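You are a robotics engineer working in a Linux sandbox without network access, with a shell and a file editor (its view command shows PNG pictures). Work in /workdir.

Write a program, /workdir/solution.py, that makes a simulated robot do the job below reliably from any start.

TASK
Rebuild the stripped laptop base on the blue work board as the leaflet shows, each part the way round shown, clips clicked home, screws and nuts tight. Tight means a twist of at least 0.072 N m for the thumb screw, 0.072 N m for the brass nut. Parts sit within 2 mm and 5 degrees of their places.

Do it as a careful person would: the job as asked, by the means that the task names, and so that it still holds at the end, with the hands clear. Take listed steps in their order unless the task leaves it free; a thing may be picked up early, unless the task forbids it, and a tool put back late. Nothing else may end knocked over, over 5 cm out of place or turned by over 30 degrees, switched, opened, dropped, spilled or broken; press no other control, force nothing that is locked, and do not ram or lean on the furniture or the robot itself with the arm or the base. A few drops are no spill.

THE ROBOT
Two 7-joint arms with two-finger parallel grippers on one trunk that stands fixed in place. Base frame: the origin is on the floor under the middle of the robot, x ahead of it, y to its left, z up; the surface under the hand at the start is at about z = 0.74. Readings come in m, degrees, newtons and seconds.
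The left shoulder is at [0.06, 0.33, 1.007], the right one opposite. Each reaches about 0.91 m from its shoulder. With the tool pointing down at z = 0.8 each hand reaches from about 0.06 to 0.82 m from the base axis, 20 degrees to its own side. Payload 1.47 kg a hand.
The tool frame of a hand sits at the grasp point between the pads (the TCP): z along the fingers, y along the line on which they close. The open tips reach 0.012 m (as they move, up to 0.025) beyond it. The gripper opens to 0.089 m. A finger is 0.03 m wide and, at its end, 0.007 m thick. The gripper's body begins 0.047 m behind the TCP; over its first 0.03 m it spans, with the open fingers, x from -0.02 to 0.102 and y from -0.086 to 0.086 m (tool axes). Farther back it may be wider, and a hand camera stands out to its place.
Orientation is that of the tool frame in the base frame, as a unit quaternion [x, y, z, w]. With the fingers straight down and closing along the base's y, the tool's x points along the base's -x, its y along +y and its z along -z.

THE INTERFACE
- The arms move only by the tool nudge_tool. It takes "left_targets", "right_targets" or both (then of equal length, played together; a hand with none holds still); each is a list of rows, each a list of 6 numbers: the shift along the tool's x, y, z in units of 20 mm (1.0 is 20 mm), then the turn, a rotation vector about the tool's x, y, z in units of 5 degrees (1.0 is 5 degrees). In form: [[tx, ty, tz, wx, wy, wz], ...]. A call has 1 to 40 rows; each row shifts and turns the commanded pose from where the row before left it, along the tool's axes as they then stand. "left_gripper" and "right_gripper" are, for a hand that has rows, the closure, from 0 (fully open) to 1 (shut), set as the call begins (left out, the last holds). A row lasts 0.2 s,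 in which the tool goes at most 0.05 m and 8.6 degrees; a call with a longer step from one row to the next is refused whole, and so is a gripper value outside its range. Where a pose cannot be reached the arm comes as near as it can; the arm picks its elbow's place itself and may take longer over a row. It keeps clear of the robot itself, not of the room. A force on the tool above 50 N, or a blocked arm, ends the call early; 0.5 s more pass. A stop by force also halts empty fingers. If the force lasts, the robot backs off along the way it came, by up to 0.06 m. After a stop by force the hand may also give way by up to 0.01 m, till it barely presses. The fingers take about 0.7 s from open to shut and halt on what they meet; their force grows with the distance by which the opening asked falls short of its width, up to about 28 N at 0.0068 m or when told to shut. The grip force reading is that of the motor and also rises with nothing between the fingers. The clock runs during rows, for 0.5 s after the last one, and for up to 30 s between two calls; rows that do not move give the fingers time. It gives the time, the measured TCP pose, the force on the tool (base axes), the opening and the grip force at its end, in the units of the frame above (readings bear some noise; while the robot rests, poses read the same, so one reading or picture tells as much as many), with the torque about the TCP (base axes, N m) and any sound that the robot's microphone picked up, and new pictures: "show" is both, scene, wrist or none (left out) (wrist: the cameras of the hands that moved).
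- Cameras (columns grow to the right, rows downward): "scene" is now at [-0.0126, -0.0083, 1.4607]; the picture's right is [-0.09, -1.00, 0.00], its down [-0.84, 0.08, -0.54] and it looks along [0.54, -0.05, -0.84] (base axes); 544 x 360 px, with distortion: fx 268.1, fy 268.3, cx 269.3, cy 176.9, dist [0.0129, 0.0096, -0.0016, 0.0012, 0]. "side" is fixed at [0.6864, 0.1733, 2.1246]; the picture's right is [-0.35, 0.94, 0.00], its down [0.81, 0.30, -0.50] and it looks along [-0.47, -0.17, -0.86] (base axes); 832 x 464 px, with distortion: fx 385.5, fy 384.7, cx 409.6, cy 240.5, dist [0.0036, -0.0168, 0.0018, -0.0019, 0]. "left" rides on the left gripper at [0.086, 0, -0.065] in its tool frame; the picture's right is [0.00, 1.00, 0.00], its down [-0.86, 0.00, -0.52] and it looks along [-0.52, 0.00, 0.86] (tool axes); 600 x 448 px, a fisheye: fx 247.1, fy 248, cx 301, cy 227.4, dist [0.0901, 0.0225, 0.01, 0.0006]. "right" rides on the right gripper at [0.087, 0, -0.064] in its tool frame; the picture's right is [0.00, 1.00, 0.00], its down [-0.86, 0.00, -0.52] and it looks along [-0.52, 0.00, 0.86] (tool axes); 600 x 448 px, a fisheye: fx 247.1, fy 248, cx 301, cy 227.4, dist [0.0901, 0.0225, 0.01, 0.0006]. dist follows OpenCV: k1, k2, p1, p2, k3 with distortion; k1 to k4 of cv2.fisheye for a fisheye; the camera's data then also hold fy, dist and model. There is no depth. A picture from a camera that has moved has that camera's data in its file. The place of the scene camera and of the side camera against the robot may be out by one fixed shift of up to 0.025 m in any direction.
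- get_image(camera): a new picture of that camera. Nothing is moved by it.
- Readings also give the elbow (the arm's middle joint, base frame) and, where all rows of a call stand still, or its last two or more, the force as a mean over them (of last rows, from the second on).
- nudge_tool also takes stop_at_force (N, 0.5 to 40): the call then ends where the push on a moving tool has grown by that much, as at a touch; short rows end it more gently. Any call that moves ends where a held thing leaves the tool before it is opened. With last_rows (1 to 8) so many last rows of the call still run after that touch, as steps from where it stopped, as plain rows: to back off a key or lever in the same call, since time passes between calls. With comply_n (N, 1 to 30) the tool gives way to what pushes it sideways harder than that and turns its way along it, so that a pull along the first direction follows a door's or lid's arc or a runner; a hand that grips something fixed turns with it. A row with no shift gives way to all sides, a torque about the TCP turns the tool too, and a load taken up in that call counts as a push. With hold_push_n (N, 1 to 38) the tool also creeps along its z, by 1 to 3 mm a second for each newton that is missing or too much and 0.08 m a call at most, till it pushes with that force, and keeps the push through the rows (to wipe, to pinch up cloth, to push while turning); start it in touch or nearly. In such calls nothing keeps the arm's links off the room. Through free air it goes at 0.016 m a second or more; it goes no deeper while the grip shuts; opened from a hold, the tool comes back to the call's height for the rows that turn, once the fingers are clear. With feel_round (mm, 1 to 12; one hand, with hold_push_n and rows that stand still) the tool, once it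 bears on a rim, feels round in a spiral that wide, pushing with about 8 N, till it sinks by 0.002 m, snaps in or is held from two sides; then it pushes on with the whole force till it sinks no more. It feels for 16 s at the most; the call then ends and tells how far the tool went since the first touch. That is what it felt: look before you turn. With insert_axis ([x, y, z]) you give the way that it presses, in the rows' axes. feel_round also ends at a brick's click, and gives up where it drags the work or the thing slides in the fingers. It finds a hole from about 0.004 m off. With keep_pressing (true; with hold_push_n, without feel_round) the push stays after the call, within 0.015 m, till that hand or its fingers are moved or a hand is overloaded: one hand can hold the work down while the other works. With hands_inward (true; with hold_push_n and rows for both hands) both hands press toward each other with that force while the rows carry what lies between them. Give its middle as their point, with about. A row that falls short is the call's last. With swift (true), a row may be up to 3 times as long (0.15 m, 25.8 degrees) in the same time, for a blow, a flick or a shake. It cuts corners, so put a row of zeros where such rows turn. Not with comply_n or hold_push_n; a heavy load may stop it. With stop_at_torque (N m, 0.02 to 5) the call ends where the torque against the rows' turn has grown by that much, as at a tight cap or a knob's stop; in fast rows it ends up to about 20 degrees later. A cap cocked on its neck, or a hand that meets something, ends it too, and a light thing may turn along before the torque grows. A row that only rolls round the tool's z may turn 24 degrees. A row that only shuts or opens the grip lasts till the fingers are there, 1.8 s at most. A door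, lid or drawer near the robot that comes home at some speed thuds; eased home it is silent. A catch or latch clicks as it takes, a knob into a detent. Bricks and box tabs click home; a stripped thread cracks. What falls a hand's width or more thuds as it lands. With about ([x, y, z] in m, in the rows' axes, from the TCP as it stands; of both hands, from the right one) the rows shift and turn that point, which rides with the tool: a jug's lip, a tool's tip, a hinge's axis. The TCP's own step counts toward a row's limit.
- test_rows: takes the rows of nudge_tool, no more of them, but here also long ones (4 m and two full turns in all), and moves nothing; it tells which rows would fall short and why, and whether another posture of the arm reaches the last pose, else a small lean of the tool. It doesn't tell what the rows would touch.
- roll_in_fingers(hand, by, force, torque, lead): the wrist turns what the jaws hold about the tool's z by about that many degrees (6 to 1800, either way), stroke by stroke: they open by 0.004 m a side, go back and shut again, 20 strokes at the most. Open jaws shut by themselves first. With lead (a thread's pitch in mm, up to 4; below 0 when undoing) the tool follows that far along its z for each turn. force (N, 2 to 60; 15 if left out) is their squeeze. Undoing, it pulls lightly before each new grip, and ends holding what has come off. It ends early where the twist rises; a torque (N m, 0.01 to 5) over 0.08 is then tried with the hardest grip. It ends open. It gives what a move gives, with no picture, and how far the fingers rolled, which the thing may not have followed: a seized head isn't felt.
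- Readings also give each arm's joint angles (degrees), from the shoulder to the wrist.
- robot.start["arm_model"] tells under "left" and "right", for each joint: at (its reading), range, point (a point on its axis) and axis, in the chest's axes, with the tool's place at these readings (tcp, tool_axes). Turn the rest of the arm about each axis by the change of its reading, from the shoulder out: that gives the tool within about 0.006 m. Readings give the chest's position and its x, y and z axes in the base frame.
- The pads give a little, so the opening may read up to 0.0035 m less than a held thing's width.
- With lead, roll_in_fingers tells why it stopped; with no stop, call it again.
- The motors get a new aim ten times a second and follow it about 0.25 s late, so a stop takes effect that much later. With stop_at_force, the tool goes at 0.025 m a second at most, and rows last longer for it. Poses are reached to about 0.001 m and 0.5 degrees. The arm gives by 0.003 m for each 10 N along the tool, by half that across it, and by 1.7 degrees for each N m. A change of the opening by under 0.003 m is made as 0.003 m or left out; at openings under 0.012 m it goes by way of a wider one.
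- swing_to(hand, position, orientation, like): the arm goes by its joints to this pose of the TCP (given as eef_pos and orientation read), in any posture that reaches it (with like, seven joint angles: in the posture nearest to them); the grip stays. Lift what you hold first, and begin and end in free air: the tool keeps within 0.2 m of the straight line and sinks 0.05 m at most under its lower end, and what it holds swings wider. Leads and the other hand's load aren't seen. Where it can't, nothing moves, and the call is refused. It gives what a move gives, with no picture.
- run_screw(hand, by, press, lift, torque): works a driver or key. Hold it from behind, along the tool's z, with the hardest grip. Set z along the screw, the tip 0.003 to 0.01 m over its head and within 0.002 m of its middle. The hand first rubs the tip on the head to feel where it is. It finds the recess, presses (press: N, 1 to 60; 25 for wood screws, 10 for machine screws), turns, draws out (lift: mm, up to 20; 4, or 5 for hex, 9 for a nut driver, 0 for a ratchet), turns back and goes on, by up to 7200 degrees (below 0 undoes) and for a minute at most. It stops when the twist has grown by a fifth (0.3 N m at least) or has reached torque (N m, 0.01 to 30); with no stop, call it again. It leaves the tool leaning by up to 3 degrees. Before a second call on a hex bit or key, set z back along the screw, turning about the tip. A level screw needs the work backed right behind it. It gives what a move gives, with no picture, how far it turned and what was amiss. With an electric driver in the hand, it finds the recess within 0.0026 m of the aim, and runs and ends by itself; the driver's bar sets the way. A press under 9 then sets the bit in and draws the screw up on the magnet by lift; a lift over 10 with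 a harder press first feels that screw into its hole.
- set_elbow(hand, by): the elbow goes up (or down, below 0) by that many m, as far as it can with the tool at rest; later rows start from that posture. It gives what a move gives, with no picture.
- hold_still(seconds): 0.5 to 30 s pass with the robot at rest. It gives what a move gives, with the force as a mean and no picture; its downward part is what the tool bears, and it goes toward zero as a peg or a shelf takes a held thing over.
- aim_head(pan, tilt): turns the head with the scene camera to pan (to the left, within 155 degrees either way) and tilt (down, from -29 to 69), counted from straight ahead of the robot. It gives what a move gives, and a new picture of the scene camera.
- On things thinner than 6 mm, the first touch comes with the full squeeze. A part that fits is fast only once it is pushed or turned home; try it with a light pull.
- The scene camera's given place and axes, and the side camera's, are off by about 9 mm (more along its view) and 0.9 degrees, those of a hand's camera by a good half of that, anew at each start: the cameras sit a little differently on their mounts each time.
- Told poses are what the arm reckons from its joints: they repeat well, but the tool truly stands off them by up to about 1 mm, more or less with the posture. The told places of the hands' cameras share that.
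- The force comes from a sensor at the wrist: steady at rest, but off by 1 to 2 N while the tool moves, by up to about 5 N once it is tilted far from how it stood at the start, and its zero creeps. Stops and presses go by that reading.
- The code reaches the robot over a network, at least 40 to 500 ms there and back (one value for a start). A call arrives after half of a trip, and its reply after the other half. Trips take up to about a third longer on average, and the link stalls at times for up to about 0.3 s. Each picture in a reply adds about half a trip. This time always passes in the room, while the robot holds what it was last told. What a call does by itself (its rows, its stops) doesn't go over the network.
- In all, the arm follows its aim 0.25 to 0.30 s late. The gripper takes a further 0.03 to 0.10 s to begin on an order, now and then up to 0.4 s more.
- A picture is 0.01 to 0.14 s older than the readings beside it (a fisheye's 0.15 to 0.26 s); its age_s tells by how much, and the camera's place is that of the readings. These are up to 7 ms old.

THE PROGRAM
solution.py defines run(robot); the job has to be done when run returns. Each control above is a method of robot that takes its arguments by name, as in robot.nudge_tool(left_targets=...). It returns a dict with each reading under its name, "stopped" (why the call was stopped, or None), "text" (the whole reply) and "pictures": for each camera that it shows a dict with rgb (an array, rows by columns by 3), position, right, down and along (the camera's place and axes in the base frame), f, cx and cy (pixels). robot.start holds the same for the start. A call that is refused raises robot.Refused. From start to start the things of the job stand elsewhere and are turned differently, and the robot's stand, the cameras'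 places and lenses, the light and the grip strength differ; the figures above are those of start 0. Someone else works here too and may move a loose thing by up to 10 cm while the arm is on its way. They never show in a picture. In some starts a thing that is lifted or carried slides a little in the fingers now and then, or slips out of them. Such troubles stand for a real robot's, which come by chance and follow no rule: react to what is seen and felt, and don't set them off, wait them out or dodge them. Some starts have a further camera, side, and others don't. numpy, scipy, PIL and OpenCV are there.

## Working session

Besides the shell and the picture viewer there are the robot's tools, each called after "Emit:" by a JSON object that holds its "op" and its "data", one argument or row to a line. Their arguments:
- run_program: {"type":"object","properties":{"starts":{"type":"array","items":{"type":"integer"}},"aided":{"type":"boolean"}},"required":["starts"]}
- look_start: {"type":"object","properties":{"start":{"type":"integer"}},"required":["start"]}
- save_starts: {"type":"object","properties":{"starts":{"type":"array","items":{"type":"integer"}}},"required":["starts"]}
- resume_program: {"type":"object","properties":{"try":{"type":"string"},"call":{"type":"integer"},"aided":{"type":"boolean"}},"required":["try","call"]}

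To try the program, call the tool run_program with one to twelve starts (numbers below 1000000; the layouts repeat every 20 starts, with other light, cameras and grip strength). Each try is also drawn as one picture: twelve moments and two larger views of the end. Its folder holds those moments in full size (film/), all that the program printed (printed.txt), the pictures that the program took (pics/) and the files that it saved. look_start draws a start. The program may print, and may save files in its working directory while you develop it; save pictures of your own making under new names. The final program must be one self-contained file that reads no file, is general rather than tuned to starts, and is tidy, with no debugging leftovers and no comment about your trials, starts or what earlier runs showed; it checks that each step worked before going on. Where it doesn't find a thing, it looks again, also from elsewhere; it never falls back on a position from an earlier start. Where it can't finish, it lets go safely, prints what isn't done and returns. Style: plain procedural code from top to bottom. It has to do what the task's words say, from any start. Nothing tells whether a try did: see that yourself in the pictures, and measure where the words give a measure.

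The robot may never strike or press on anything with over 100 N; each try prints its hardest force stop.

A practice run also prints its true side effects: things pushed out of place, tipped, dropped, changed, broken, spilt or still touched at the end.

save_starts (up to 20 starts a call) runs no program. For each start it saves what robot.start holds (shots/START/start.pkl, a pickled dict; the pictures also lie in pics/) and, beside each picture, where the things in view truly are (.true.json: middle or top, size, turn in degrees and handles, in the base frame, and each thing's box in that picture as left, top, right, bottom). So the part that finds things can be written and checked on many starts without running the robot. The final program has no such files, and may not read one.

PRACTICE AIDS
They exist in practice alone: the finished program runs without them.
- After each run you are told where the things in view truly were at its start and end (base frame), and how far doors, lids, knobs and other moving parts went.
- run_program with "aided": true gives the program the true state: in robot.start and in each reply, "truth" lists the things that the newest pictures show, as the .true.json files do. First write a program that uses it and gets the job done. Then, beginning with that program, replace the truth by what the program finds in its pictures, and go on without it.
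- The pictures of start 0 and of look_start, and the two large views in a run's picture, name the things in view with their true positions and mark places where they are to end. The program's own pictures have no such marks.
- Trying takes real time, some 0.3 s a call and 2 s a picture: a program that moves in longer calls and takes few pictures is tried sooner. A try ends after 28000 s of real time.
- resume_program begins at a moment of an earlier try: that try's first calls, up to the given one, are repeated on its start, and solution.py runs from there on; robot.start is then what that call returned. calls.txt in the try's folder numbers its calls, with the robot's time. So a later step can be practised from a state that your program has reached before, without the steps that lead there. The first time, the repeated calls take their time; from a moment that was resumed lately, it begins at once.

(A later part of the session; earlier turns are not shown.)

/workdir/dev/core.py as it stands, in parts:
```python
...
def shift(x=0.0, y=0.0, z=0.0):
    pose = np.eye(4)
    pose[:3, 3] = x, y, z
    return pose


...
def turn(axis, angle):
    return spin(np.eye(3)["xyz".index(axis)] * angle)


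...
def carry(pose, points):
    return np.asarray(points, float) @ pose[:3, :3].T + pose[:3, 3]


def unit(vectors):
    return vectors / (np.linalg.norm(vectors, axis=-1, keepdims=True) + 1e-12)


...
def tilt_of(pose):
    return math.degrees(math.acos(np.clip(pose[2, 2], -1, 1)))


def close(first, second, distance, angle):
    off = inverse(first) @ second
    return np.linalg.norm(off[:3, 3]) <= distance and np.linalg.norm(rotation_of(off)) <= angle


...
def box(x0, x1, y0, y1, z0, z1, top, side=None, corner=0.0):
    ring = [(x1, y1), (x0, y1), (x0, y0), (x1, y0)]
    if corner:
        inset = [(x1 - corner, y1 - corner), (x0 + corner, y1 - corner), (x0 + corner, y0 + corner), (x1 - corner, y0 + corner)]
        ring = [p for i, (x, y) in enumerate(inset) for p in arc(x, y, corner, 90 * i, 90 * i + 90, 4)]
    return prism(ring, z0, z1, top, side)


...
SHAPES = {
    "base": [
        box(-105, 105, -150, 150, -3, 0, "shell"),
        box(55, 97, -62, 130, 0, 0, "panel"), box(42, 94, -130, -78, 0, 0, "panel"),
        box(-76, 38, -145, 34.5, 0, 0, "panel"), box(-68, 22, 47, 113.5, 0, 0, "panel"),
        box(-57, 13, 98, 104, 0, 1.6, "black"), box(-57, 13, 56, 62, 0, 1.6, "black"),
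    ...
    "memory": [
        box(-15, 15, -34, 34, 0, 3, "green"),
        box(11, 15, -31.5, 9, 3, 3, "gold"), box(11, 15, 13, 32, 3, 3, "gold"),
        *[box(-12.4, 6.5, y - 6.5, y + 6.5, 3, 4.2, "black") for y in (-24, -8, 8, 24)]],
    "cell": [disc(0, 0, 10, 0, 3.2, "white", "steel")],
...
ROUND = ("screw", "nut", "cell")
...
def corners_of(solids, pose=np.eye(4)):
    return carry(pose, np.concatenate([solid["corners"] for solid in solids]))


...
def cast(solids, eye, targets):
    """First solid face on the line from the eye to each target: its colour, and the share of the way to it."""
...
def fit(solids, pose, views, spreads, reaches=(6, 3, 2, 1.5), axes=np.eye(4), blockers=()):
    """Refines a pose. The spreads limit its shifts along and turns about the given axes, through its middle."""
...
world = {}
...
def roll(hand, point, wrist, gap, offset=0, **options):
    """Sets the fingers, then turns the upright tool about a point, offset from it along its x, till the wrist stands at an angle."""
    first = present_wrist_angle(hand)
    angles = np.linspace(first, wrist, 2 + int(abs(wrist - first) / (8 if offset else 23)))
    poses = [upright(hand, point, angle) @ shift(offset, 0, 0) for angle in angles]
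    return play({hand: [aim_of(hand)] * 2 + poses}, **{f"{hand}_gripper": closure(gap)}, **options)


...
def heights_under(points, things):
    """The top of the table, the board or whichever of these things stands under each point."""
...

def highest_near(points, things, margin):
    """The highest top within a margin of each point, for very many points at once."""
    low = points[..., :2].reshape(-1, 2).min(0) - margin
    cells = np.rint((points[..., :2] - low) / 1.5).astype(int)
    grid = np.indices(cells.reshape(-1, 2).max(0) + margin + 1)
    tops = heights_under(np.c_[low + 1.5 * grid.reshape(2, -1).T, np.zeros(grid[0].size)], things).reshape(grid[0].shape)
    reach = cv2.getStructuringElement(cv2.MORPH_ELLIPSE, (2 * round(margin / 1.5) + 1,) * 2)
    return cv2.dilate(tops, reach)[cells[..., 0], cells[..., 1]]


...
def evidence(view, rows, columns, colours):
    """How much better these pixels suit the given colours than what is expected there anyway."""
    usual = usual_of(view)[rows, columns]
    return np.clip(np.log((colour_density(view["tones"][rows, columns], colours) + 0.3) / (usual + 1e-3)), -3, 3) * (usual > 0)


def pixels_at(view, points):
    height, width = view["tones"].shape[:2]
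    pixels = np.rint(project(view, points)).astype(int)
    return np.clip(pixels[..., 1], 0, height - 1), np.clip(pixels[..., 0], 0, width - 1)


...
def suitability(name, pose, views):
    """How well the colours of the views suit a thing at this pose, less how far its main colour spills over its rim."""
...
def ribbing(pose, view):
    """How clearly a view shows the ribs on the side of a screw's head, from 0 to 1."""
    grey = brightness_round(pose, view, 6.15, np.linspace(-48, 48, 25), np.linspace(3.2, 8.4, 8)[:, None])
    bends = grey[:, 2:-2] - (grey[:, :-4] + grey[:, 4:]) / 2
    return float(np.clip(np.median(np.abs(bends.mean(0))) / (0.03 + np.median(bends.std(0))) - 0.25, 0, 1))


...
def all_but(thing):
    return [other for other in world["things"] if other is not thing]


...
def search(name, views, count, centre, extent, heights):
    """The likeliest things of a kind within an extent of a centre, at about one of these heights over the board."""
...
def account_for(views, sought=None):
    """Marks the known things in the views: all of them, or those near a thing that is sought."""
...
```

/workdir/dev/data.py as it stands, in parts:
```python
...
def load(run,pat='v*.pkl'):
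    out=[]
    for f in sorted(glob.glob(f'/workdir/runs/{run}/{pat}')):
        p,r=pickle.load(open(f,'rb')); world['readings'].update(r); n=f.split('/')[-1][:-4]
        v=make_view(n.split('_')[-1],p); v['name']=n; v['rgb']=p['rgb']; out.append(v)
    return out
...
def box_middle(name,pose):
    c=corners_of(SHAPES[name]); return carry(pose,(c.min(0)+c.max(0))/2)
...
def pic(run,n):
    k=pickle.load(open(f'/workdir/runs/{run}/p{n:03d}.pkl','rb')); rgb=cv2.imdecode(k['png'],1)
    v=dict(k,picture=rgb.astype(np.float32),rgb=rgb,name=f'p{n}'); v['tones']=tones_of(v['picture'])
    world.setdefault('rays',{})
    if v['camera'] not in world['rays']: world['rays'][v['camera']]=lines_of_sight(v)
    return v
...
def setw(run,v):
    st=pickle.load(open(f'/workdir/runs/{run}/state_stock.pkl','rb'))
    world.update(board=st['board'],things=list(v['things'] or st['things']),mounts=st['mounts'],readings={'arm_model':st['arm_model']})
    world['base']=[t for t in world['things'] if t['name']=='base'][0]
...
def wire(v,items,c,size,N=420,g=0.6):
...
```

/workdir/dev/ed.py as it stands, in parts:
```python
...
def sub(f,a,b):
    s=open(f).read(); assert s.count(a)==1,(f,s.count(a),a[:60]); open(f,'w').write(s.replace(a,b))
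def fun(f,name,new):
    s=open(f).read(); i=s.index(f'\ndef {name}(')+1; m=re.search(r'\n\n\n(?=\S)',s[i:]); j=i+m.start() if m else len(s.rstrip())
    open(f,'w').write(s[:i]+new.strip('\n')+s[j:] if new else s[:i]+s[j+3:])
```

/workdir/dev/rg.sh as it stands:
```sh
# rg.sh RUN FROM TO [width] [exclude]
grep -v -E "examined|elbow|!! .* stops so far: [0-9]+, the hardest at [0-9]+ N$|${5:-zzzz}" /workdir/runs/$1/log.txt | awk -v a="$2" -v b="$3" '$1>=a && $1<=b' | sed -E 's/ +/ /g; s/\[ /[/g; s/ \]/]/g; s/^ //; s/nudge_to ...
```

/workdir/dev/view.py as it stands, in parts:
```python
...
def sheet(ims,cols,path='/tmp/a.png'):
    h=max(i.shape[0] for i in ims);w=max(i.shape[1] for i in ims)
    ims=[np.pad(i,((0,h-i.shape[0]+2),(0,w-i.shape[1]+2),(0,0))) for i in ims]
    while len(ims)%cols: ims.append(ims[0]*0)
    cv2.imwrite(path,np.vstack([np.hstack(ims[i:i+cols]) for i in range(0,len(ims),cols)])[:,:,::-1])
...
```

```bash
cd /workdir/dev; cp -r /workdir/dev /workdir/dev_015 2>/dev/null; python - <<'EOF'
from ed import *
sub('p2_models.py','''        box(-15, 15, -34, 34, 0, 3, "green"),
''','''        box(-15, 15, -34, 34, 1.2, 3, "green"),
''')
sub('p2_models.py','''*[box(-12.4, 6.5, y - 6.5, y + 6.5, 3, 4.2, "black") for y in (-24, -8, 8, 24)]],''','''*[box(-12.4, 6.5, y - 6.5, y + 6.5, z, z + 1.2, "black") for y in (-24, -8, 8, 24) for z in (0, 3)]],''')
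fun('p5_look.py','highest_near','''
def terrain(things, points, margins):
    """For each margin, a function that gives the highest top that near to very many points, among the given ones, at once.

    With a margin below 0 it gives the lowest top."""
    flat = points[..., :2].reshape(-1, 2)
    low, high = flat.min(0) - max(margins) - 3, flat.max(0) + max(margins) + 3
    step = max(0.7, math.sqrt(np.prod(high - low) / 6e4))
    grid = np.indices(np.ceil((high - low) / step).astype(int) + 1)
    tops = heights_under(np.c_[low + step * grid.reshape(2, -1).T, np.zeros(grid[0].size)], things).reshape(grid[0].shape)

    def lookup(margin):
        reach = cv2.getStructuringElement(cv2.MORPH_ELLIPSE, (2 * round(abs(margin) / step) + 1,) * 2)
        image = cv2.dilate(tops, reach) if margin > 0 else cv2.erode(tops, reach)
        return lambda spots: image[tuple(np.clip(np.rint((spots[..., i] - low[i]) / step).astype(int), 0, image.shape[i] - 1) for i in (0, 1))]

    return [lookup(margin) for margin in margins]


def highest_near(points, things, margin):
    return terrain(things, points, [margin])[0](points)
''')
EOF
cat > p5b_fallen.py <<'EOF'


# ---------------------------------------------------------------- looking for things that have fallen

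def skin(name):
    """Points all over a thing's surface, the way that each faces with its share of the area as length, and their colours."""
    corners, parts = corners_of(SHAPES[name]), []
    low, size = corners.min(0), np.ptp(corners, axis=0)
    step = math.sqrt(size @ np.roll(size, 1) / (400 if name == "heat sink" else 110))
    for normal in np.r_[np.eye(3), -np.eye(3)]:
        counts = np.where(normal, 1, np.ceil(size / step)).astype(int)
        cells = low + size * (np.indices(counts).reshape(3, -1).T + 0.5) / counts
        eye = cells.mean(0) + 1e5 * normal
        colours, shares = cast(SHAPES[name], eye, cells)
        hit = np.isfinite(shares)
        area = np.prod(np.where(normal, 1, size / counts))
        parts.append((eye + shares[hit, None] * (cells[hit] - eye), np.tile(area * normal, (hit.sum(), 1)), colours[hit]))
    points, faces, colours = (np.concatenate(column) for column in zip(*parts))
    return points, faces * 3 / np.abs(faces).sum(), colours


def tottering(offsets, gaps):
    """How far a thing could still tip over to some side, given its points' offsets from its middle and their gaps to the ground."""
    ways = np.array([turn("z", bearing)[:2, 0] for bearing in range(0, 360, 45)])
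    return np.max([np.where(offsets[..., :2] @ way > -1.5, gaps, np.inf).min(-1) for way in ways], 0)


def tumbled(name, views, point, grounds, count):
    """The likeliest poses of a thing that lies any way up near a point, by random trials that are bettered round by round."""
    points, faces, colours = skin(name)
    middle, random = points.mean(0), np.random.default_rng(0)
    points, radius = points - middle, np.linalg.norm(points - middle, axis=1).max()
    kinds, colours = np.unique(colours, return_inverse=True)
    maps = [np.array([cv2.GaussianBlur(evidence(view, slice(None), slice(None), kind), (0, 0), 1.2) for kind in kinds]) for view in views]

    def judge(turns, places):
        offsets = points @ turns.transpose(0, 2, 1)
        spots = offsets + places[:, None]
        places[:, 2] = (grounds[0](spots) - offsets[..., 2]).max(1)
        spots = offsets + places[:, None]
        rating = -0.12 * np.clip(tottering(offsets, spots[..., 2] - grounds[1](spots)) - 1, 0, 6)
        for view, marks in zip(views, maps):
            facing = np.maximum(np.einsum("nij,ni->nj", turns, unit(view["pose"][:3, 3] - places)) @ faces.T, 0)
            rating += np.sum(facing * marks[(colours, *pixels_at(view, spots))], 1) / len(views)
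        return rating

    turns = (Rotation.from_rotvec(random.uniform(0, 2 * math.pi, (8000, 1)) * [0, 0, 1])
             * Rotation.from_rotvec(random.normal(0, 0.2, (8000, 3)))).as_matrix()
    turns = np.r_[turns[:5000], turns[5000:] @ turn("x", 180)[:3, :3], Rotation.random(12000, random).as_matrix()]
    places = point + random.normal(0, 3 + 0.15 * radius, (len(turns), 3))
    ratings = np.concatenate([judge(turns[i:i + 2000], places[i:i + 2000]) for i in range(0, len(turns), 2000)])
    best = np.argsort(-ratings)[:200]
    turns, places, ratings = turns[best], places[best], ratings[best]
    for spread in np.geomspace(1, 0.15, 50):
        new_turns = Rotation.from_rotvec(random.normal(0, 0.15 * spread, places.shape)).as_matrix() @ turns
        new_places = places + random.normal(0, (1.5 + 0.05 * radius) * spread, places.shape)
        new_ratings = judge(new_turns, new_places)
        better = new_ratings > ratings
        turns[better], places[better], ratings[better] = new_turns[better], new_places[better], new_ratings[better]
    poses = []
    for i in np.argsort(-ratings):
        pose = shift(*places[i] - turns[i] @ middle)
        pose[:3, :3] = turns[i]
        if len(poses) < count and not any(close(pose, other, 4, 180 if name in ROUND else 18) and pose[:3, 2] @ other[:3, 2] > 0.95 for other in poses):
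            poses.append(pose)
    return poses
EOF
cat > mk.sh <<'EOF'
cd /workdir/dev; cat p1_geom.py p2_models.py p2b_colour.py p2c_tones.py p3_fit.py p4_robot.py p5_look.py p5b_fallen.py p6_calib.py p7_plan.py p8_about.py p9_handle.py > core.py
EOF
sh mk.sh
cat > tfall.py <<'EOF'
from data import *
core.note=lambda *a:None
D=pickle.load(open('drops.pkl','rb'))
def setup(i):
    d=D[i]; run=d['run']; name=d['name']; vs=[pic(run,n) for n in d['pics']]
    views=vs[:1]
    for v in vs[1:]:
        if len(views)<2 and math.dist(v['pose'][:3,3],views[0]['pose'][:3,3])>25: views.append(v)
    setw(run,vs[0]); world['upset']=True
    loose=[t for t in world['things'] if t['name']==name and not t.get('fitted')]
    if loose:
        me=min(loose,key=lambda t:math.dist(t['pose'][:2,3],d['lost'][:2]))
        if math.dist(me['pose'][:2,3],d['lost'][:2])<100: world['things']=all_but(me)
    c=np.array(d['truth']['centre'])*1000
    for v in views: v['blockers']=v['blockers'][:1]
    thing={'name':name,'pose':shift(*c)}; account_for(views,thing)
    return d,name,views,c
def err(d,name,pose):
    c=np.array(d['truth']['centre'])*1000
    t=tilt_of(pose)-d['truth']['tilt']
    if name in('cell',): t=min(abs(t),abs(180-tilt_of(pose)-d['truth']['tilt']))
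    return (np.linalg.norm(box_middle(name,pose)-c) if name!='heat sink' else np.linalg.norm(carry(pose,[0,0,1])-c)),abs(t)
if __name__=='__main__':
    out={}
    for i in eval(sys.argv[1]):
        d,name,views,c=setup(i); t0=time.time(); rng=np.random.default_rng(i)
        point=c+rng.normal(0,3,3)*[1,1,0]
        if name=='heat sink': continue
        R=SHAPES[name][0]['radius']+40
        grounds=terrain(world['things'],point+np.array([[R,R,0],[-R,-R,0]]),[-1.5,1.5])
        poses=tumbled(name,views,point,grounds,12); t1=time.time()
        S=[]
        for p in poses:
            reach=max(3.5,3*views[0]['f']/np.linalg.norm(views[0]['pose'][:3,3]-c))
            q,a=fit(SHAPES[name],p,views,[3,3,3 if len(views)>1 else 1,7,7,7],(reach,reach,2.5,1.5))
            pts=carry(q,skin(name)[0]); off=pts-pts.mean(0)
            S.append(dict(p0=p,pose=q,a=a,s=suitability(name,q,views),sunk=(grounds[0](pts)-pts[:,2]).max(),tot=tottering(off,pts[:,2]-grounds[1](pts)),e=err(d,name,q),e0=err(d,name,p),rib=max(ribbing(q,v) for v in views) if name=='screw' else 0))
        out[i]=S
        b=max(S,key=lambda s:s['s']+4*s['a']); g=[k for k,s in enumerate(S) if s['e'][0]<3.5 and s['e'][1]<9]
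        print(i,name[:6],len(views),'T',d['truth']['tilt'],'OK' if b['e'][0]<3.5 and b['e'][1]<9 else 'BAD',np.round(b['e'],0),f"s{b['s']:.1f} a{b['a']:.2f}",g[:3],f'{t1-t0:.0f}+{time.time()-t1:.0f}s',flush=True)
    pickle.dump(out,open(f'fall_{sys.argv[2]}.pkl','wb'))
EOF
(python tfall.py "range(0,81,2)" a > fa.txt 2>&1 &) ; python tfall.py "range(1,81,2)" b > fb.txt 2>&1; sleep 20; cat fa.txt fb.txt | sort -n | awk '{printf "%s | ", $0} NR%2==0{print ""}'
```

```text
0 proces 1 T 157 OK [1. 0.] s1.9 a0.86 [0, 1, 2] 2+0s | 1 fan 2 T 0 OK [1. 0.] s2.1 a0.72 [0, 4, 11] 2+2s | 
2 speake 2 T 10 OK [1. 0.] s1.2 a0.81 [0, 1, 2] 2+1s | 3 speake 2 T 0 OK [1. 0.] s0.5 a0.80 [0, 1] 2+1s | 
4 speake 2 T 0 OK [1. 0.] s0.8 a0.82 [0, 1, 2] 1+1s | 5 speake 2 T 1 OK [1. 0.] s1.3 a0.79 [0, 1, 2] 2+1s | 
6 drive 2 T 12 OK [0. 0.] s1.8 a0.57 [0, 1, 2] 2+2s | 7 drive 2 T 1 OK [1. 1.] s1.9 a0.62 [0, 1, 2] 3+2s | 
8 drive 2 T 13 OK [1. 0.] s2.0 a0.71 [0, 1, 2] 2+2s | 9 switch 2 T 17 OK [1. 0.] s2.1 a0.69 [0, 1, 2] 2+1s | 
10 switch 2 T 0 OK [0. 3.] s0.6 a0.59 [0, 1, 2] 2+1s | 11 switch 2 T 0 OK [1. 1.] s2.1 a0.74 [0, 1, 2] 2+1s | 
12 port c 2 T 0 OK [1. 1.] s0.6 a0.66 [0, 1, 2] 1+1s | 13 jack 2 T 90 OK [3. 2.] s2.1 a0.53 [0, 1, 3] 2+0s | 
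14 cell 1 T 3 BAD [ 2. 18.] s1.7 a0.62 [] 1+0s | 15 memory 2 T 0 OK [1. 1.] s1.1 a0.76 [0, 1, 4] 2+1s | 
16 proces 2 T 0 OK [1. 0.] s2.7 a0.81 [0, 1, 2] 2+1s | 19 memory 2 T 4 OK [1. 0.] s0.7 a0.75 [0, 10] 2+1s | 
20 memory 2 T 0 OK [1. 0.] s1.2 a0.69 [0, 7] 3+1s | 21 proces 2 T 1 OK [1. 0.] s1.5 a0.77 [0, 1, 2] 2+1s | 
22 proces 2 T 1 OK [1. 1.] s1.6 a0.78 [0, 1, 2] 2+1s | 23 proces 2 T 0 OK [1. 1.] s2.4 a0.69 [0, 1, 2] 2+1s | 
24 screw 2 T 90 OK [1. 0.] s2.3 a0.67 [0, 1, 9] 2+0s | 25 screw 1 T 90 OK [2. 2.] s1.2 a0.64 [0, 1] 1+0s | 
26 screw 2 T 180 BAD [  9. 131.] s2.1 a0.55 [] 2+0s | 27 mainbo 2 T 3 OK [2. 0.] s1.1 a0.62 [0, 1, 2] 2+2s | 
28 mainbo 2 T 3 OK [3. 0.] s1.1 a0.61 [0, 1, 2] 2+2s | 29 mainbo 2 T 3 OK [3. 0.] s1.1 a0.57 [0, 1, 2] 2+2s | 
30 proces 2 T 25 OK [1. 0.] s1.7 a0.82 [0, 1, 2] 2+1s | 31 proces 2 T 0 OK [1. 2.] s2.8 a0.87 [0, 1, 2] 2+1s | 
39 memory 2 T 175 OK [1. 1.] s1.3 a0.78 [0, 2, 3] 2+1s | 40 memory 2 T 8 OK [1. 2.] s0.7 a0.64 [0, 3] 2+1s | 
41 memory 2 T 14 OK [1. 1.] s0.9 a0.68 [0, 2] 2+1s | 42 jack 2 T 90 OK [1. 1.] s2.2 a0.76 [2, 3, 5] 2+0s | 
43 jack 2 T 0 OK [1. 4.] s1.2 a0.59 [0, 1, 2] 2+1s | 44 jack 2 T 90 OK [1. 8.] s2.0 a0.61 [0, 2, 3] 1+0s | 
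45 port c 2 T 22 OK [1. 1.] s0.6 a0.68 [0, 1, 3] 2+1s | 46 switch 2 T 0 OK [1. 0.] s1.0 a0.74 [0, 1, 2] 2+1s | 
47 switch 2 T 180 OK [1. 6.] s1.8 a0.83 [0, 1, 2] 2+0s | 48 drive 2 T 9 OK [2. 1.] s2.2 a0.69 [0, 1, 2] 2+2s | 
49 speake 2 T 0 OK [1. 1.] s1.4 a0.81 [0, 1, 2] 2+1s | 50 proces 2 T 21 OK [1. 1.] s0.4 a0.59 [0, 1, 2] 2+1s | 
51 proces 2 T 5 OK [0. 2.] s1.6 a0.84 [0, 1, 2] 2+1s | 52 proces 2 T 161 BAD [28. 75.] s-0.7 a0.22 [] 2+1s | 
53 proces 2 T 170 OK [1. 1.] s2.5 a0.84 [0, 1, 2] 2+0s | 54 proces 2 T 180 OK [1. 2.] s2.9 a0.85 [0, 1, 2] 1+0s | 
55 fan 2 T 9 OK [0. 0.] s2.0 a0.76 [0, 1, 5] 2+1s | 56 speake 2 T 133 BAD [ 1. 49.] s-0.1 a0.30 [] 2+1s | 
57 speake 2 T 6 OK [1. 1.] s1.4 a0.86 [0, 1, 2] 2+1s | 58 drive 2 T 8 OK [1. 2.] s2.1 a0.60 [0, 1, 2] 3+2s | 
59 switch 2 T 39 OK [2. 0.] s-0.3 a0.72 [10] 2+1s | 60 port c 2 T 0 OK [1. 0.] s2.2 a0.67 [0, 1, 2] 2+1s | 
61 jack 2 T 0 OK [1. 1.] s0.9 a0.61 [0, 1, 6] 2+0s | 62 proces 2 T 24 OK [1. 0.] s1.6 a0.77 [0, 1, 2] 2+1s | 
63 memory 2 T 19 OK [1. 0.] s1.5 a0.68 [0, 10] 3+1s | 64 memory 2 T 0 OK [1. 1.] s0.8 a0.65 [0] 2+1s | 
65 screw 2 T 90 BAD [ 2. 32.] s0.4 a0.57 [] 2+0s | 66 memory 2 T 5 OK [2. 1.] s0.6 a0.66 [0] 2+1s | 
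67 memory 2 T 5 OK [2. 1.] s0.4 a0.64 [0] 3+1s | 68 proces 2 T 7 OK [1. 1.] s2.8 a0.80 [0, 1, 2] 3+1s | 
69 proces 2 T 14 OK [2. 0.] s2.5 a0.68 [0, 1, 2] 2+1s | 70 proces 2 T 22 OK [0. 0.] s1.8 a0.85 [0, 1, 2] 3+1s | 
71 screw 2 T 90 BAD [ 5. 39.] s-0.2 a0.57 [] 2+0s | 72 switch 2 T 0 OK [0. 0.] s1.7 a0.68 [0, 1, 2] 2+1s | 
73 switch 2 T 18 OK [2. 1.] s1.6 a0.62 [0, 1, 2] 2+1s | 74 port c 2 T 23 OK [1. 0.] s2.0 a0.78 [0, 1, 2] 2+2s | 
75 port c 2 T 17 OK [1. 3.] s1.8 a0.58 [0, 1, 2] 2+1s | 76 jack 2 T 0 OK [2. 2.] s2.1 a0.67 [0, 1, 2] 3+1s | 
77 jack 2 T 0 OK [1. 5.] s2.2 a0.59 [0, 1, 2] 2+1s | 78 radio  2 T 31 OK [1. 0.] s1.0 a0.54 [1, 3, 11] 2+1s | 
79 memory 2 T 28 OK [1. 0.] s0.9 a0.71 [0, 1] 3+1s | 80 memory 2 T 165 OK [1. 1.] s0.7 a0.73 [0, 1] 2+1s | 
```

```bash
cd /workdir/dev; cat > t.py <<'EOF'
from tfall import *
F={**pickle.load(open('fall_a.pkl','rb')),**pickle.load(open('fall_b.pkl','rb'))}
ims=[]
for i in eval(sys.argv[1]):
    d,name,views,c=setup(i); b=max(F[i],key=lambda s:s['s']+4*s['a'])
    for v in (views*2)[:2]:
        im=wire(v,[(SHAPES[name],b['pose'],(255,0,255))],c,3.2*SHAPES[name][0]['radius']+14,300); cv2.putText(im,f"{i} {v['name']}",(4,14),0,0.5,(255,255,0)); ims.append(im)
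V.sheet(ims,4)
EOF
python t.py "[14,26,52,56,65,71]"
```

```text
(no output)
```

View /tmp/a.png

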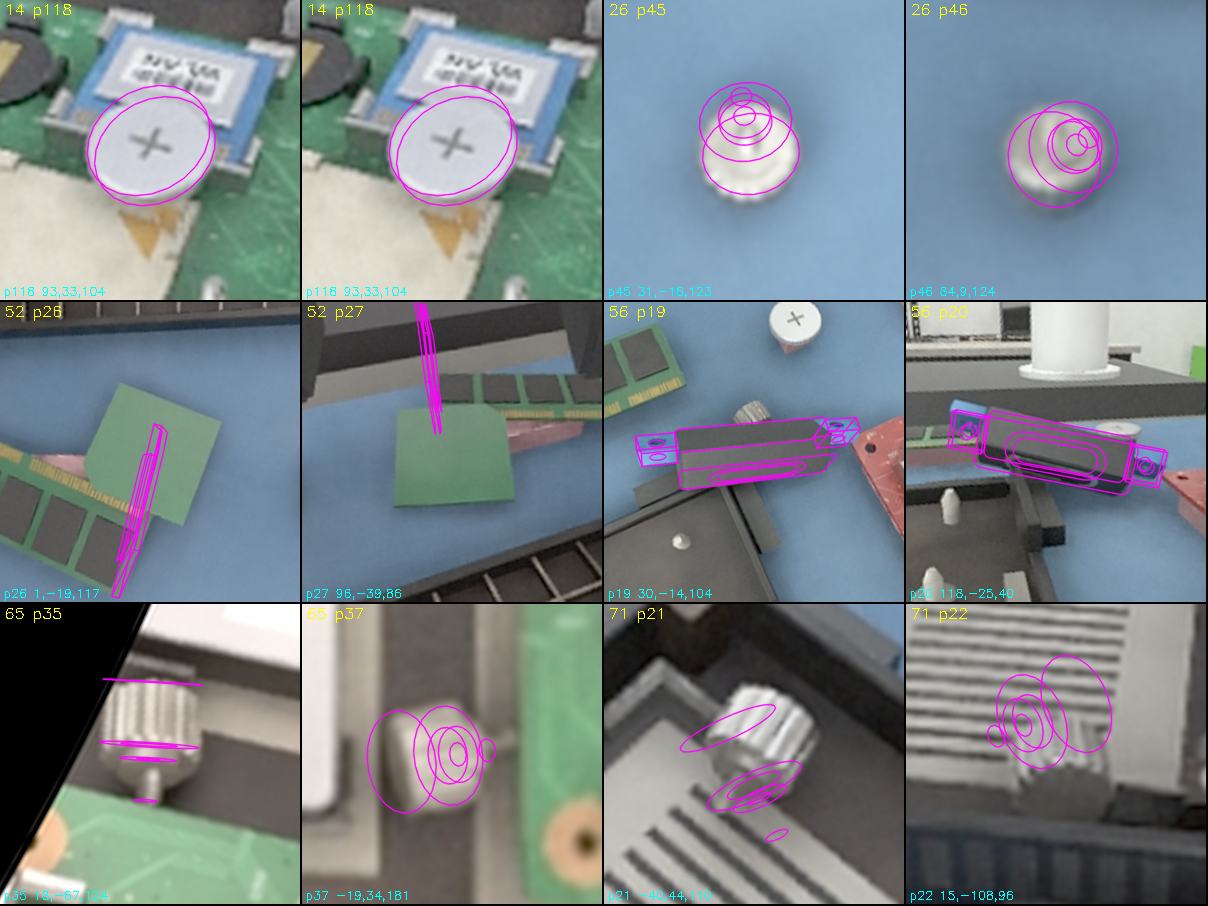

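```bash
cd /workdir/dev; sh rg.sh 015_start124 60 150 190 "host|found|plan " | head -60; grep -A14 -E "^#(8[0-9]|14[0-9]) swing_to" ../runs/015_start124/replies.txt | grep -E "^#|joint angles|stopped" | cut -c1-260 | head -20
```

```text
60 p015 105.4 !! the held thing left the tool; 
61 p015 106.7 shut [[-0.79 -1.64 3.05] r[0.1 -0.2 0.]] 26.90 [-1.2 0. 5.9] 0.1
69 p017 117.7 down 0.25 [-0.15 -0.11 -0.25] 44.10 [0.3 0.1 0.]
71 p017 120.5 shut [[-0.59 -0.08 0.75] r[-0. 0.1 0.]] 34.70 [1.3 -0.6 3.2] 26.4
72 p018 120.5 in hand [-0.34 0.08 -0.15] [-0.02 2.02 -0.15]
75 p018 127 !! heard: thud | the held thing left the tool; 
76 p019 127 offered [0. 0.2 0.3] 0.00 [[-11.15 21.35 -391.] r[26.1 -71.5 -19.5]]
78 p020 131.2 offered [-2.43 3.45 1.08] 0.06 [[2.34 3.13 -22.11] r[0.3 0. -0.1]]
81 p020 138.5 LOST processor [[429.18 10.61 919.63] r[-89.9 0. 0.3]] 26.90
81 p020 138.5 LOST processor [[429.18 10.61 919.63] r[-89.9 0. 0.3]] 26.90
98 p027 169.7 down 0.33 [-0.03 -0.19 -0.33] 44.10 [-0.3 0.6 -0.3]
100 p027 172.4 shut [[-0.09 0.05 0.48] r[0. 0.2 -0.]] 27.30 [-0.4 0.5 0.] 0.1
112 p030 194 drag -3.60 [-4.66 -17.39 0.] [0. 0.5 0.4]
113 p030 195.9 dragged [-5.03 -17.71 -1.5] [-0.6 0.8 1.6]
120 p032 211 down 0.21 [0.59 0.1 -0.21] 38.60 [-0.3 0.2 1.]
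122 p032 213.2 shut [[-0.71 -0. 1.54] r[-0. -0.1 0.]] 23.80 [-0.8 -0.7 3.4] 1.5
133 p034 240 drag -1.99 [-9. -15.59 0.] [0.4 1. 2.5]
134 p034 242.1 dragged [-9.6 -16.82 -3.31] [0.1 0.1 0.]
144 p037 265.3 down -0.81 [0.06 -0.01 0.81] 41.00 [0.7 0. 0.3]
146 p037 267.5 shut [[-0.52 -0.39 0.25] r[-0.1 0. -0.1]] 34.70 [0.5 0.1 -0.3] 27.3
147 p038 267.5 in hand [0.1 -0.08 -0.01] [-0.27 -0.61 0.22]
149 p038 272.9 !! heard: thud | the held thing left the tool; 
149 p038 272.9 LOST processor [[423.55 -18.88 943.89] r[-5.1 130.1 -118.9]] 26.90
150 p038 276.3 UNWIND 1 [[0.65 -0.35 -0.36] r[0. -0.2 0.2]] [44.1 34. -9. 91.6 -174. -54.9 128.]
```

```bash
cd /workdir/runs; python - <<'EOF'
import glob,re,numpy as np,collections
picks=collections.Counter()
for f in sorted(glob.glob('01[1-5]_*/log.txt')):
    st=''
    for l in open(f):
        m=re.search(r'STEP (\d+) (.*)',l)
        if m: st=m[2]
        if ' in hand ' in l: picks[st]+=1; t0=float(l.split()[2])
        m=re.search(r' slip ([\d.]+) ([\d.]+) \[(.*?)\] \[(.*?)\]',l)
        if m:
            d=np.array(m[3].split(),float); r=np.array(m[4].split(),float)
            if float(m[2])<0.6*float(m[1]) or float(m[1])>0.35: print(f[:12],st,m[1],m[2],d.round(1),r.round(0),round(float(l.split()[2])-t0,1))
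print(picks)
EOF
```

```text
013_start101 screw 0.43 0.43 [-3.4 -0.   3.3] [-0.  0. -0.] 14.9
013_start102 screw 0.37 0.47 [-2.7  0.   1.6] [ 0.  0. -0.] 13.8
014_start120 screw 0.51 0.51 [ 1.7 -0.1 -1.7] [-0.  0.  0.] 21.3
014_start120 screw 0.46 0.45 [-1.8 -0.1  1.6] [-0. -1.  0.] 17.9
014_start122 screw 0.36 0.43 [-2.9  0.   1.2] [ 0.  0. -0.] 17.6
014_start122 screw 0.41 1.05 [3.1 0.4 1.5] [ 0. -1.  0.] 17.3
014_start122 screw 0.55 1.04 [ 3.4  0.  -0.7] [0. 0. 0.] 43.4
014_start123 processor 0.53 0.50 [-4.7  0.   0.1] [ 0.  0. -0.] 8.0
014_start125 cell 0.48 0.49 [-2.3  0.1  2.2] [-0. -2. -0.] 6.2
014_start129 nut 0.47 0.44 [ 2.   0.  -1.6] [0. 0. 0.] 19.7
014_start132 nut 1.14 0.57 [-0.3  0.   8.8] [ 0. -0.  0.] 18.3
014_start132 nut 0.37 0.38 [-1.4 -0.   1.1] [-0. -2. -0.] 7.1
014_start133 screw 1.43 0.47 [-7.5  0.1 -0.8] [-0.  1. -0.] 26.3
014_start133 screw 0.48 0.43 [-0.4 -0.  -0.1] [-0.  0. -0.] 52.9
014_start133 screw 0.63 0.59 [ 1.8  0.3 -1.6] [0. 0. 0.] 18.8
014_start133 screw 0.65 0.56 [ 2.3  0.3 -1.4] [ 0.  0. -0.] 33.2
014_start136 screw 0.54 0.40 [-1.5  0.  -0.8] [ 0.  0. -0.] 19.3
014_start136 screw 0.77 1.27 [-8.5  0.3 -1.4] [-0.  1. -0.] 47.2
015_start120 screw 0.37 0.37 [-2.   0.   1.8] [-0. -0. -0.] 20.3
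015_start123 nut 0.36 0.34 [-3.3 -0.1  3.7] [-0.  0. -0.] 9.1
015_start134 screw 0.72 0.73 [ 0.  -0.   0.1] [ 0. -0. -0.] 17.8
015_start134 screw 0.63 0.65 [ 1.5 -0.  -1.5] [ 0. -0. -0.] 60.0
015_start134 screw 0.46 0.46 [ 0.2  0.2 -0.1] [-0.  0.  0.] 25.3
015_start134 screw 0.51 0.49 [-0.   0.  -0.1] [-0.  0.  0.] 60.6
015_start136 radio card 0.40 0.37 [-1.3 -0.1  2.7] [-0.  2.  0.] 9.6
Counter({'screw': 75, 'memory': 57, 'mainboard': 55, 'speaker': 49, 'processor': 45, 'jack': 39, 'nut': 37, 'heat sink': 36, 'drive': 23, 'fan': 22, 'port card': 21, 'switch card': 20, 'cell': 16, 'radio card': 14, 'battery': 10})
```

```bash
cd /workdir/runs; python - <<'EOF'
import glob,re,numpy as np,collections
T=collections.defaultdict(list)
for f in sorted(glob.glob('01[3-5]_*/log.txt')):
    st='';sl=None
    for l in open(f):
        m=re.search(r'STEP (\d+) (.*)',l)
        if m: st=m[2]
        if ' in hand ' in l: sl=None
        m=re.search(r' slip ([\d.]+) ([\d.]+) \[(.*?)\] \[(.*?)\]',l)
        if m: sl=(float(m[1]),float(m[2]))
        m=re.search(r' touch \[\[(.*?)\]',l)
        if m: T[st].append((float(m[1].split()[2]),f[1:3]+'_'+f[9:12],sl))
for k,v in T.items():
    z=np.array([a[0] for a in v]); med=np.median(z)
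    print(k,len(v),'med %.1f'%med,'mad %.1f'%np.median(abs(z-med)),[(round(a[0],1),a[1],a[2]) for a in v if abs(a[0]-med)>1.2][:7])
EOF
cd ../dev; sh rg.sh 013_start105 105 117 170 "plan|host"; sh rg.sh 013_start105 358 367 170 "plan|host";  sh rg.sh 013_start114 85 104 170 "plan|host"
```

```text
speaker 14 med 0.2 mad 0.4 [(-1.1, '14_135', None), (-1.0, '15_129', (0.11, 0.11))]
mainboard 28 med 0.0 mad 0.2 []
memory 12 med 0.3 mad 0.2 []
screw 23 med 3.7 mad 1.7 [(2.5, '13_102', (0.37, 0.47)), (2.0, '14_122', (0.36, 0.43)), (13.7, '14_122', (0.41, 1.05)), (10.6, '14_122', (0.55, 1.04)), (5.7, '14_133', (1.43, 0.47)), (2.1, '14_136', (0.34, 0.37)), (13.9, '14_136', (0.54, 0.4))]
processor 13 med 3.5 mad 0.3 [(5.6, '13_108', None), (5.1, '13_114', None), (1.6, '14_125', None), (5.1, '15_122', None), (1.7, '15_123', None)]
heat sink 10 med 1.2 mad 0.5 [(8.3, '14_125', (0.22, 0.26)), (2.7, '14_128', (0.19, 0.15))]
nut 12 med 3.2 mad 0.3 [(4.8, '13_109', (0.29, 0.28)), (-0.2, '13_109', (0.31, 0.3)), (-3.4, '14_132', (1.14, 0.57))]
fan 7 med 0.2 mad 0.7 [(2.6, '15_120', None), (2.3, '15_122', None), (2.6, '15_129', None)]
drive 8 med 1.5 mad 0.2 [(2.8, '15_134', None)]
switch card 2 med 1.9 mad 2.1 [(-0.2, '14_124', (0.13, 0.13)), (4.0, '15_135', None)]
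port card 4 med -0.1 mad 0.1 []
jack 6 med 0.9 mad 0.3 [(3.2, '14_129', (0.19, 0.2)), (3.9, '15_135', (0.17, 0.17))]
radio card 3 med 2.8 mad 0.5 [(4.0, '15_136', (0.4, 0.37))]
cell 4 med 3.5 mad 0.4 []
battery 2 med 0.3 mad 0.3 []
105 p043 203.4 CHECK mainboard [[0.56 -0.06 -0.06] r[-0.1 -0.2 0.]] 0.56 3.23 TRUE [-68. -8. 15.] yaw -90 tilt 0
105 p043 203.4 STATE 7 real 919
105 p043 203.4 STEP 14 memory
112 p045 217.7 down 0.17 [-0.43 -0.2 -0.17] 38.90 [0.4 -0.2 0.]
113 p045 219.3 shut [[0.43 0.1 0.37] r[-0.1 0.1 0.]] 30.00 [0.4 -0.1 0.2] 27.4
114 p046 219.3 in hand [-0.2 0.16 0.03] [-0.03 0.13 0.04]
116 p046 222.9 !! the held thing left the tool; 
116 p046 222.9 LOST memory [[505.69 101.16 794.96] r[-0. 0.2 0.2]] 21.60
362 p144 595.7 down 0.46 [-0.07 0.03 -0.46] 38.90 [0. 0. 0.4]
363 p144 597.6 shut [[0.28 -0.13 0.46] r[0. 0. -0.1]] 30.00 [0.1 0.1 0.5] 27
364 p145 597.6 in hand [-0.22 0.02 -0.15] [0.19 -0.07 -0.27]
366 p145 601.8 !! stops so far: 1, the hardest at 50 N | the held thing left the tool; 
366 p145 601.8 LOST memory [[481.56 -56.59 795.57] r[0.1 0.1 -18.2]] 22.10
90 p038 183.5 down 0.09 [-0.32 -0.1 -0.09] 14.80 [-0.4 -0.1 0.]
91 p038 184.7 shut [[0.2 0.24 0.58] r[-0.1 0.1 0.1]] 5.80 [0. -0.3 0.3] 26.8
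92 p039 184.7 in hand [-0.1 -0.04 -0.37] [-1.33 -1.67 0.54]
93 p039 186.9 !! the held thing left the tool; 
93 p039 186.9 LOST heat sink [[452.28 -239.7 767.46] r[13.2 -2.1 150.5]] 0.00
93 p039 186.9 LOST heat sink [[452.28 -239.7 767.46] r[13.2 -2.1 150.5]] 0.00
99 p041 197.1 down 0.82 [0.05 0.6 -0.82] 14.40 [-0.4 0.3 -0.2]
100 p041 198.3 shut [[-0.16 -0.64 0.7] r[-0.1 0.1 0.1]] 6.10 [-0.1 0.5 0.] 27.3
101 p042 198.3 in hand [0.28 -0.1 -0.56] [-0.04 -0.43 0.22]
103 p042 201.9 !! the held thing left the tool; 
103 p042 201.9 LOST heat sink [[458.83 -218.5 798.26] r[7.5 -5.1 134.2]] 0.00
```

```bash
cd /workdir/dev; sh rg.sh 015_start124 150 400 200 "host|found|plan |drag|down|shut|in hand" | head -34; echo; sh rg.sh 015_start136 60 100 200 "host|found|plan |down|shut|in hand" | head -20; grep -h -o "stopped: [^|]*" ../runs/01[45]_*/log.txt | cut -c1-150 | sed -E 's/[0-9.]+/N/g' | sort | uniq -c | sort -rn | head
```

```text
150 p038 276.3 UNWIND 1 [[0.65 -0.35 -0.36] r[0. -0.2 0.2]] [44.1 34. -9. 91.6 -174. -54.9 128.]
302 p079 608.5 !! the held thing left the tool; 
352 p090 707 !! the held thing left the tool; 
352 p090 707 LOST processor [[509.23 -29.94 766.48] r[-93.9 153.4 -0.1]] 26.90
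381 p096 762.7 STATE 10 real 2987
381 p096 762.7 FAILED 10
382 p096 766.2 END

68 p017 131 offered [-3.14 0.06 0.1] 0.63 [[-43.07 0.81 -30.] r[-0.1 0.6 0.2]]
70 p018 133.1 offered [-2.96 0.01 0.61] 0.58 [[0.21 0.98 -21.06] r[-0.3 -0.6 0.3]]
83 p019 158.8 !! the held thing left the tool; 
83 p019 158.8 LOST radio card [[504.19 156.31 787.72] r[-0.4 0.1 -56.3]] 22.10
     32 stopped: the jaws are shut, and hold nothing
     15 stopped: it found no way there; nothing moved
      9 stopped: the twist at the wrist rose to the torque asked for
      9 stopped: the grip shut on nothing
```

```bash
cd /workdir/dev; grep -l "found no way" ../runs/01[45]_*/log.txt | xargs grep -c "found no way"; python - <<'EOF'
import re
for run in ('015_start136','015_start124'):
    T=open(f'/workdir/runs/{run}/replies.txt').read().split('\n#')
    for i,t in enumerate(T):
        if 'found no way' in t:
            for u in T[i-2:i+3]:
                L=u.splitlines(); h=re.search(r"'hand': '(\w+)'",t)[1]
                print(run[-3:],L[0][:150]); print('    ',[l[len(h)+1:] for l in L if l.startswith((h+'_joint',h+'_eef'))],[l[:90] for l in L if 'reach' in l])
            break
EOF
```

```text
../runs/014_start122/log.txt:1
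../runs/014_start133/log.txt:1
../runs/015_start134/log.txt:11
../runs/015_start136/log.txt:2
136 78 nudge_tool {'left_targets': 14}
     ['eef_pos: [0.4302, -0.0468, 0.9676]', 'joint angles: [35.3, 9.3, -29.7, 141.6, 97.5, 90.8, -149.1]'] []
136 79 nudge_tool {'right_targets': 1}
     ['eef_pos: [0.4302, -0.0468, 0.9675]', 'joint angles: [35.4, 9.3, -29.7, 141.6, 97.5, 90.8, -149.1]'] []
136 80 swing_to {'hand': 'right', 'position': [0.4302, -0.0468, 0.9675], 'orientation': [0.7085195777111825, 0.705691156243273, 0.0, 0.0], 'like': [37.415
     [] []
136 81 nudge_tool {'right_targets': 11}
     ['eef_pos: [0.4311, -0.0469, 0.9682]', 'joint angles: [40.0, -0.4, -2.7, 117.2, -0.1, 63.2, -52.1]'] []
136 82 nudge_tool {'stop_at_force': 12, 'right_targets': 3}
     ['eef_pos: [0.4303, -0.0469, 0.9793]', 'joint angles: [40.0, -1.1, -2.6, 116.1, 0.0, 65.0, -52.1]'] []
```

```bash
cd /workdir/dev; grep -n -E "found no way" ../runs/015_start134/log.txt | awk '{print $2}' | tr '\n' ' '; echo; python - <<'EOF'
import re
T=open(f'/workdir/runs/015_start134/replies.txt').read().split('\n#')
I=[i for i,t in enumerate(T) if 'found no way' in t]
for i in (I[0],):
    h=re.search(r"'hand': '(\w+)'",T[i])[1]
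    for u in T[i-10:i+14]:
        L=u.splitlines()
        print(L[0][:75],[l.split(': ')[1] for l in L if l.startswith((h+'_joint',h+'_eef'))],'OOR' if 'out of reach' in u else '')
EOF
```

```text
100 105 119 131 166 170 174 185 189 200 204 
90 nudge_tool {'left_gripper': 0.48908398956722365, 'left_targets': 4} ['[0.51, -0.1528, 0.8376]', '[5.4, 64.6, 41.2, 69.8, -153.5, -33.4, 88.7]'] 
91 get_image {'camera': 'left'} [] 
92 nudge_tool {'left_gripper': 0.7706155210987553, 'left_targets': 3} ['[0.5105, -0.1571, 0.8327]', '[7.0, 65.4, 40.0, 67.9, -153.3, -34.0, 89.4]'] 
93 nudge_tool {'stop_at_force': 4, 'left_targets': 4} ['[0.511, -0.1686, 0.8247]', '[9.5, 67.2, 38.8, 64.8, -152.8, -34.3, 89.6]'] 
94 nudge_tool {'left_gripper': 0.9507957012789354, 'left_targets': 1} ['[0.5101, -0.1686, 0.8246]', '[9.4, 67.1, 38.9, 65.1, -152.8, -34.1, 89.4]'] 
95 get_image {'camera': 'left'} [] 
96 nudge_tool {'right_gripper': 0.7480929985762328, 'right_targets': 1} ['[0.5106, -0.1685, 0.8246]', '[9.3, 67.1, 39.0, 65.2, -152.8, -33.9, 89.4]'] 
97 nudge_tool {'right_targets': 5} ['[0.5105, -0.1692, 0.824]', '[9.6, 67.3, 38.7, 64.8, -152.8, -34.2, 89.5]'] 
98 nudge_tool {'right_targets': 7} ['[0.5105, -0.1694, 0.8241]', '[9.6, 67.2, 38.7, 64.8, -152.7, -34.2, 89.5]'] 
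99 nudge_tool {'left_targets': 2} ['[0.5106, -0.1697, 0.907]', '[12.8, 57.6, 33.7, 63.2, -149.2, -40.8, 96.2]'] 
100 swing_to {'hand': 'left', 'position': [0.5106, -0.1697, 0.907], 'orient [] 
101 nudge_tool {'left_targets': 7} ['[0.5108, -0.1691, 0.9064]', '[33.9, 68.2, 10.6, 25.6, -157.2, -64.3, 120.0]'] OOR
102 nudge_tool {'stop_at_force': 12, 'left_targets': 3} ['[0.5101, -0.1615, 0.9162]', '[33.3, 62.5, 6.5, 34.7, -151.7, -62.1, 116.5]'] 
103 nudge_tool {'left_targets': 26} ['[0.5293, -0.1392, 0.8779]', '[67.0, 80.1, -96.2, 43.4, -90.2, -76.1, 175.0]'] OOR
104 nudge_tool {'left_targets': 1} ['[0.5292, -0.1372, 0.8876]', '[66.3, 79.2, -96.2, 42.3, -90.6, -77.0, 175.3]'] OOR
105 swing_to {'hand': 'left', 'position': [0.5292, -0.1372, 0.8876], 'orien [] 
106 nudge_tool {'left_targets': 4} ['[0.5282, -0.1372, 0.8866]', '[67.0, 79.3, -96.2, 43.6, -90.6, -76.8, 174.6]'] OOR
107 nudge_tool {'left_targets': 18} ['[0.5284, -0.136, 0.8867]', '[65.9, 79.2, -96.1, 41.7, -90.8, -77.3, 176.0]'] OOR
108 get_image {'camera': 'left'} [] 
109 nudge_tool {'left_targets': 19} ['[0.5286, -0.1347, 0.8855]', '[66.5, 79.4, -96.2, 42.8, -90.8, -77.2, 176.0]'] OOR
110 get_image {'camera': 'left'} [] 
111 nudge_tool {'stop_at_force': 4, 'left_targets': 40} ['[0.5055, -0.1277, 0.8688]', '[76.9, 80.5, -95.6, 60.9, -91.4, -75.5, 175.2]'] 
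112 nudge_tool {'stop_at_force': 4, 'left_targets': 40} ['[0.4954, -0.1278, 0.8611]', '[79.9, 80.2, -94.2, 66.8, -90.4, -74.6, 175.8]'] 
113 nudge_tool {'stop_at_force': 4, 'left_targets': 16} ['[0.498, -0.1292, 0.8494]', '[80.0, 78.5, -89.6, 67.8, -92.8, -70.8, 175.6]'] 
```

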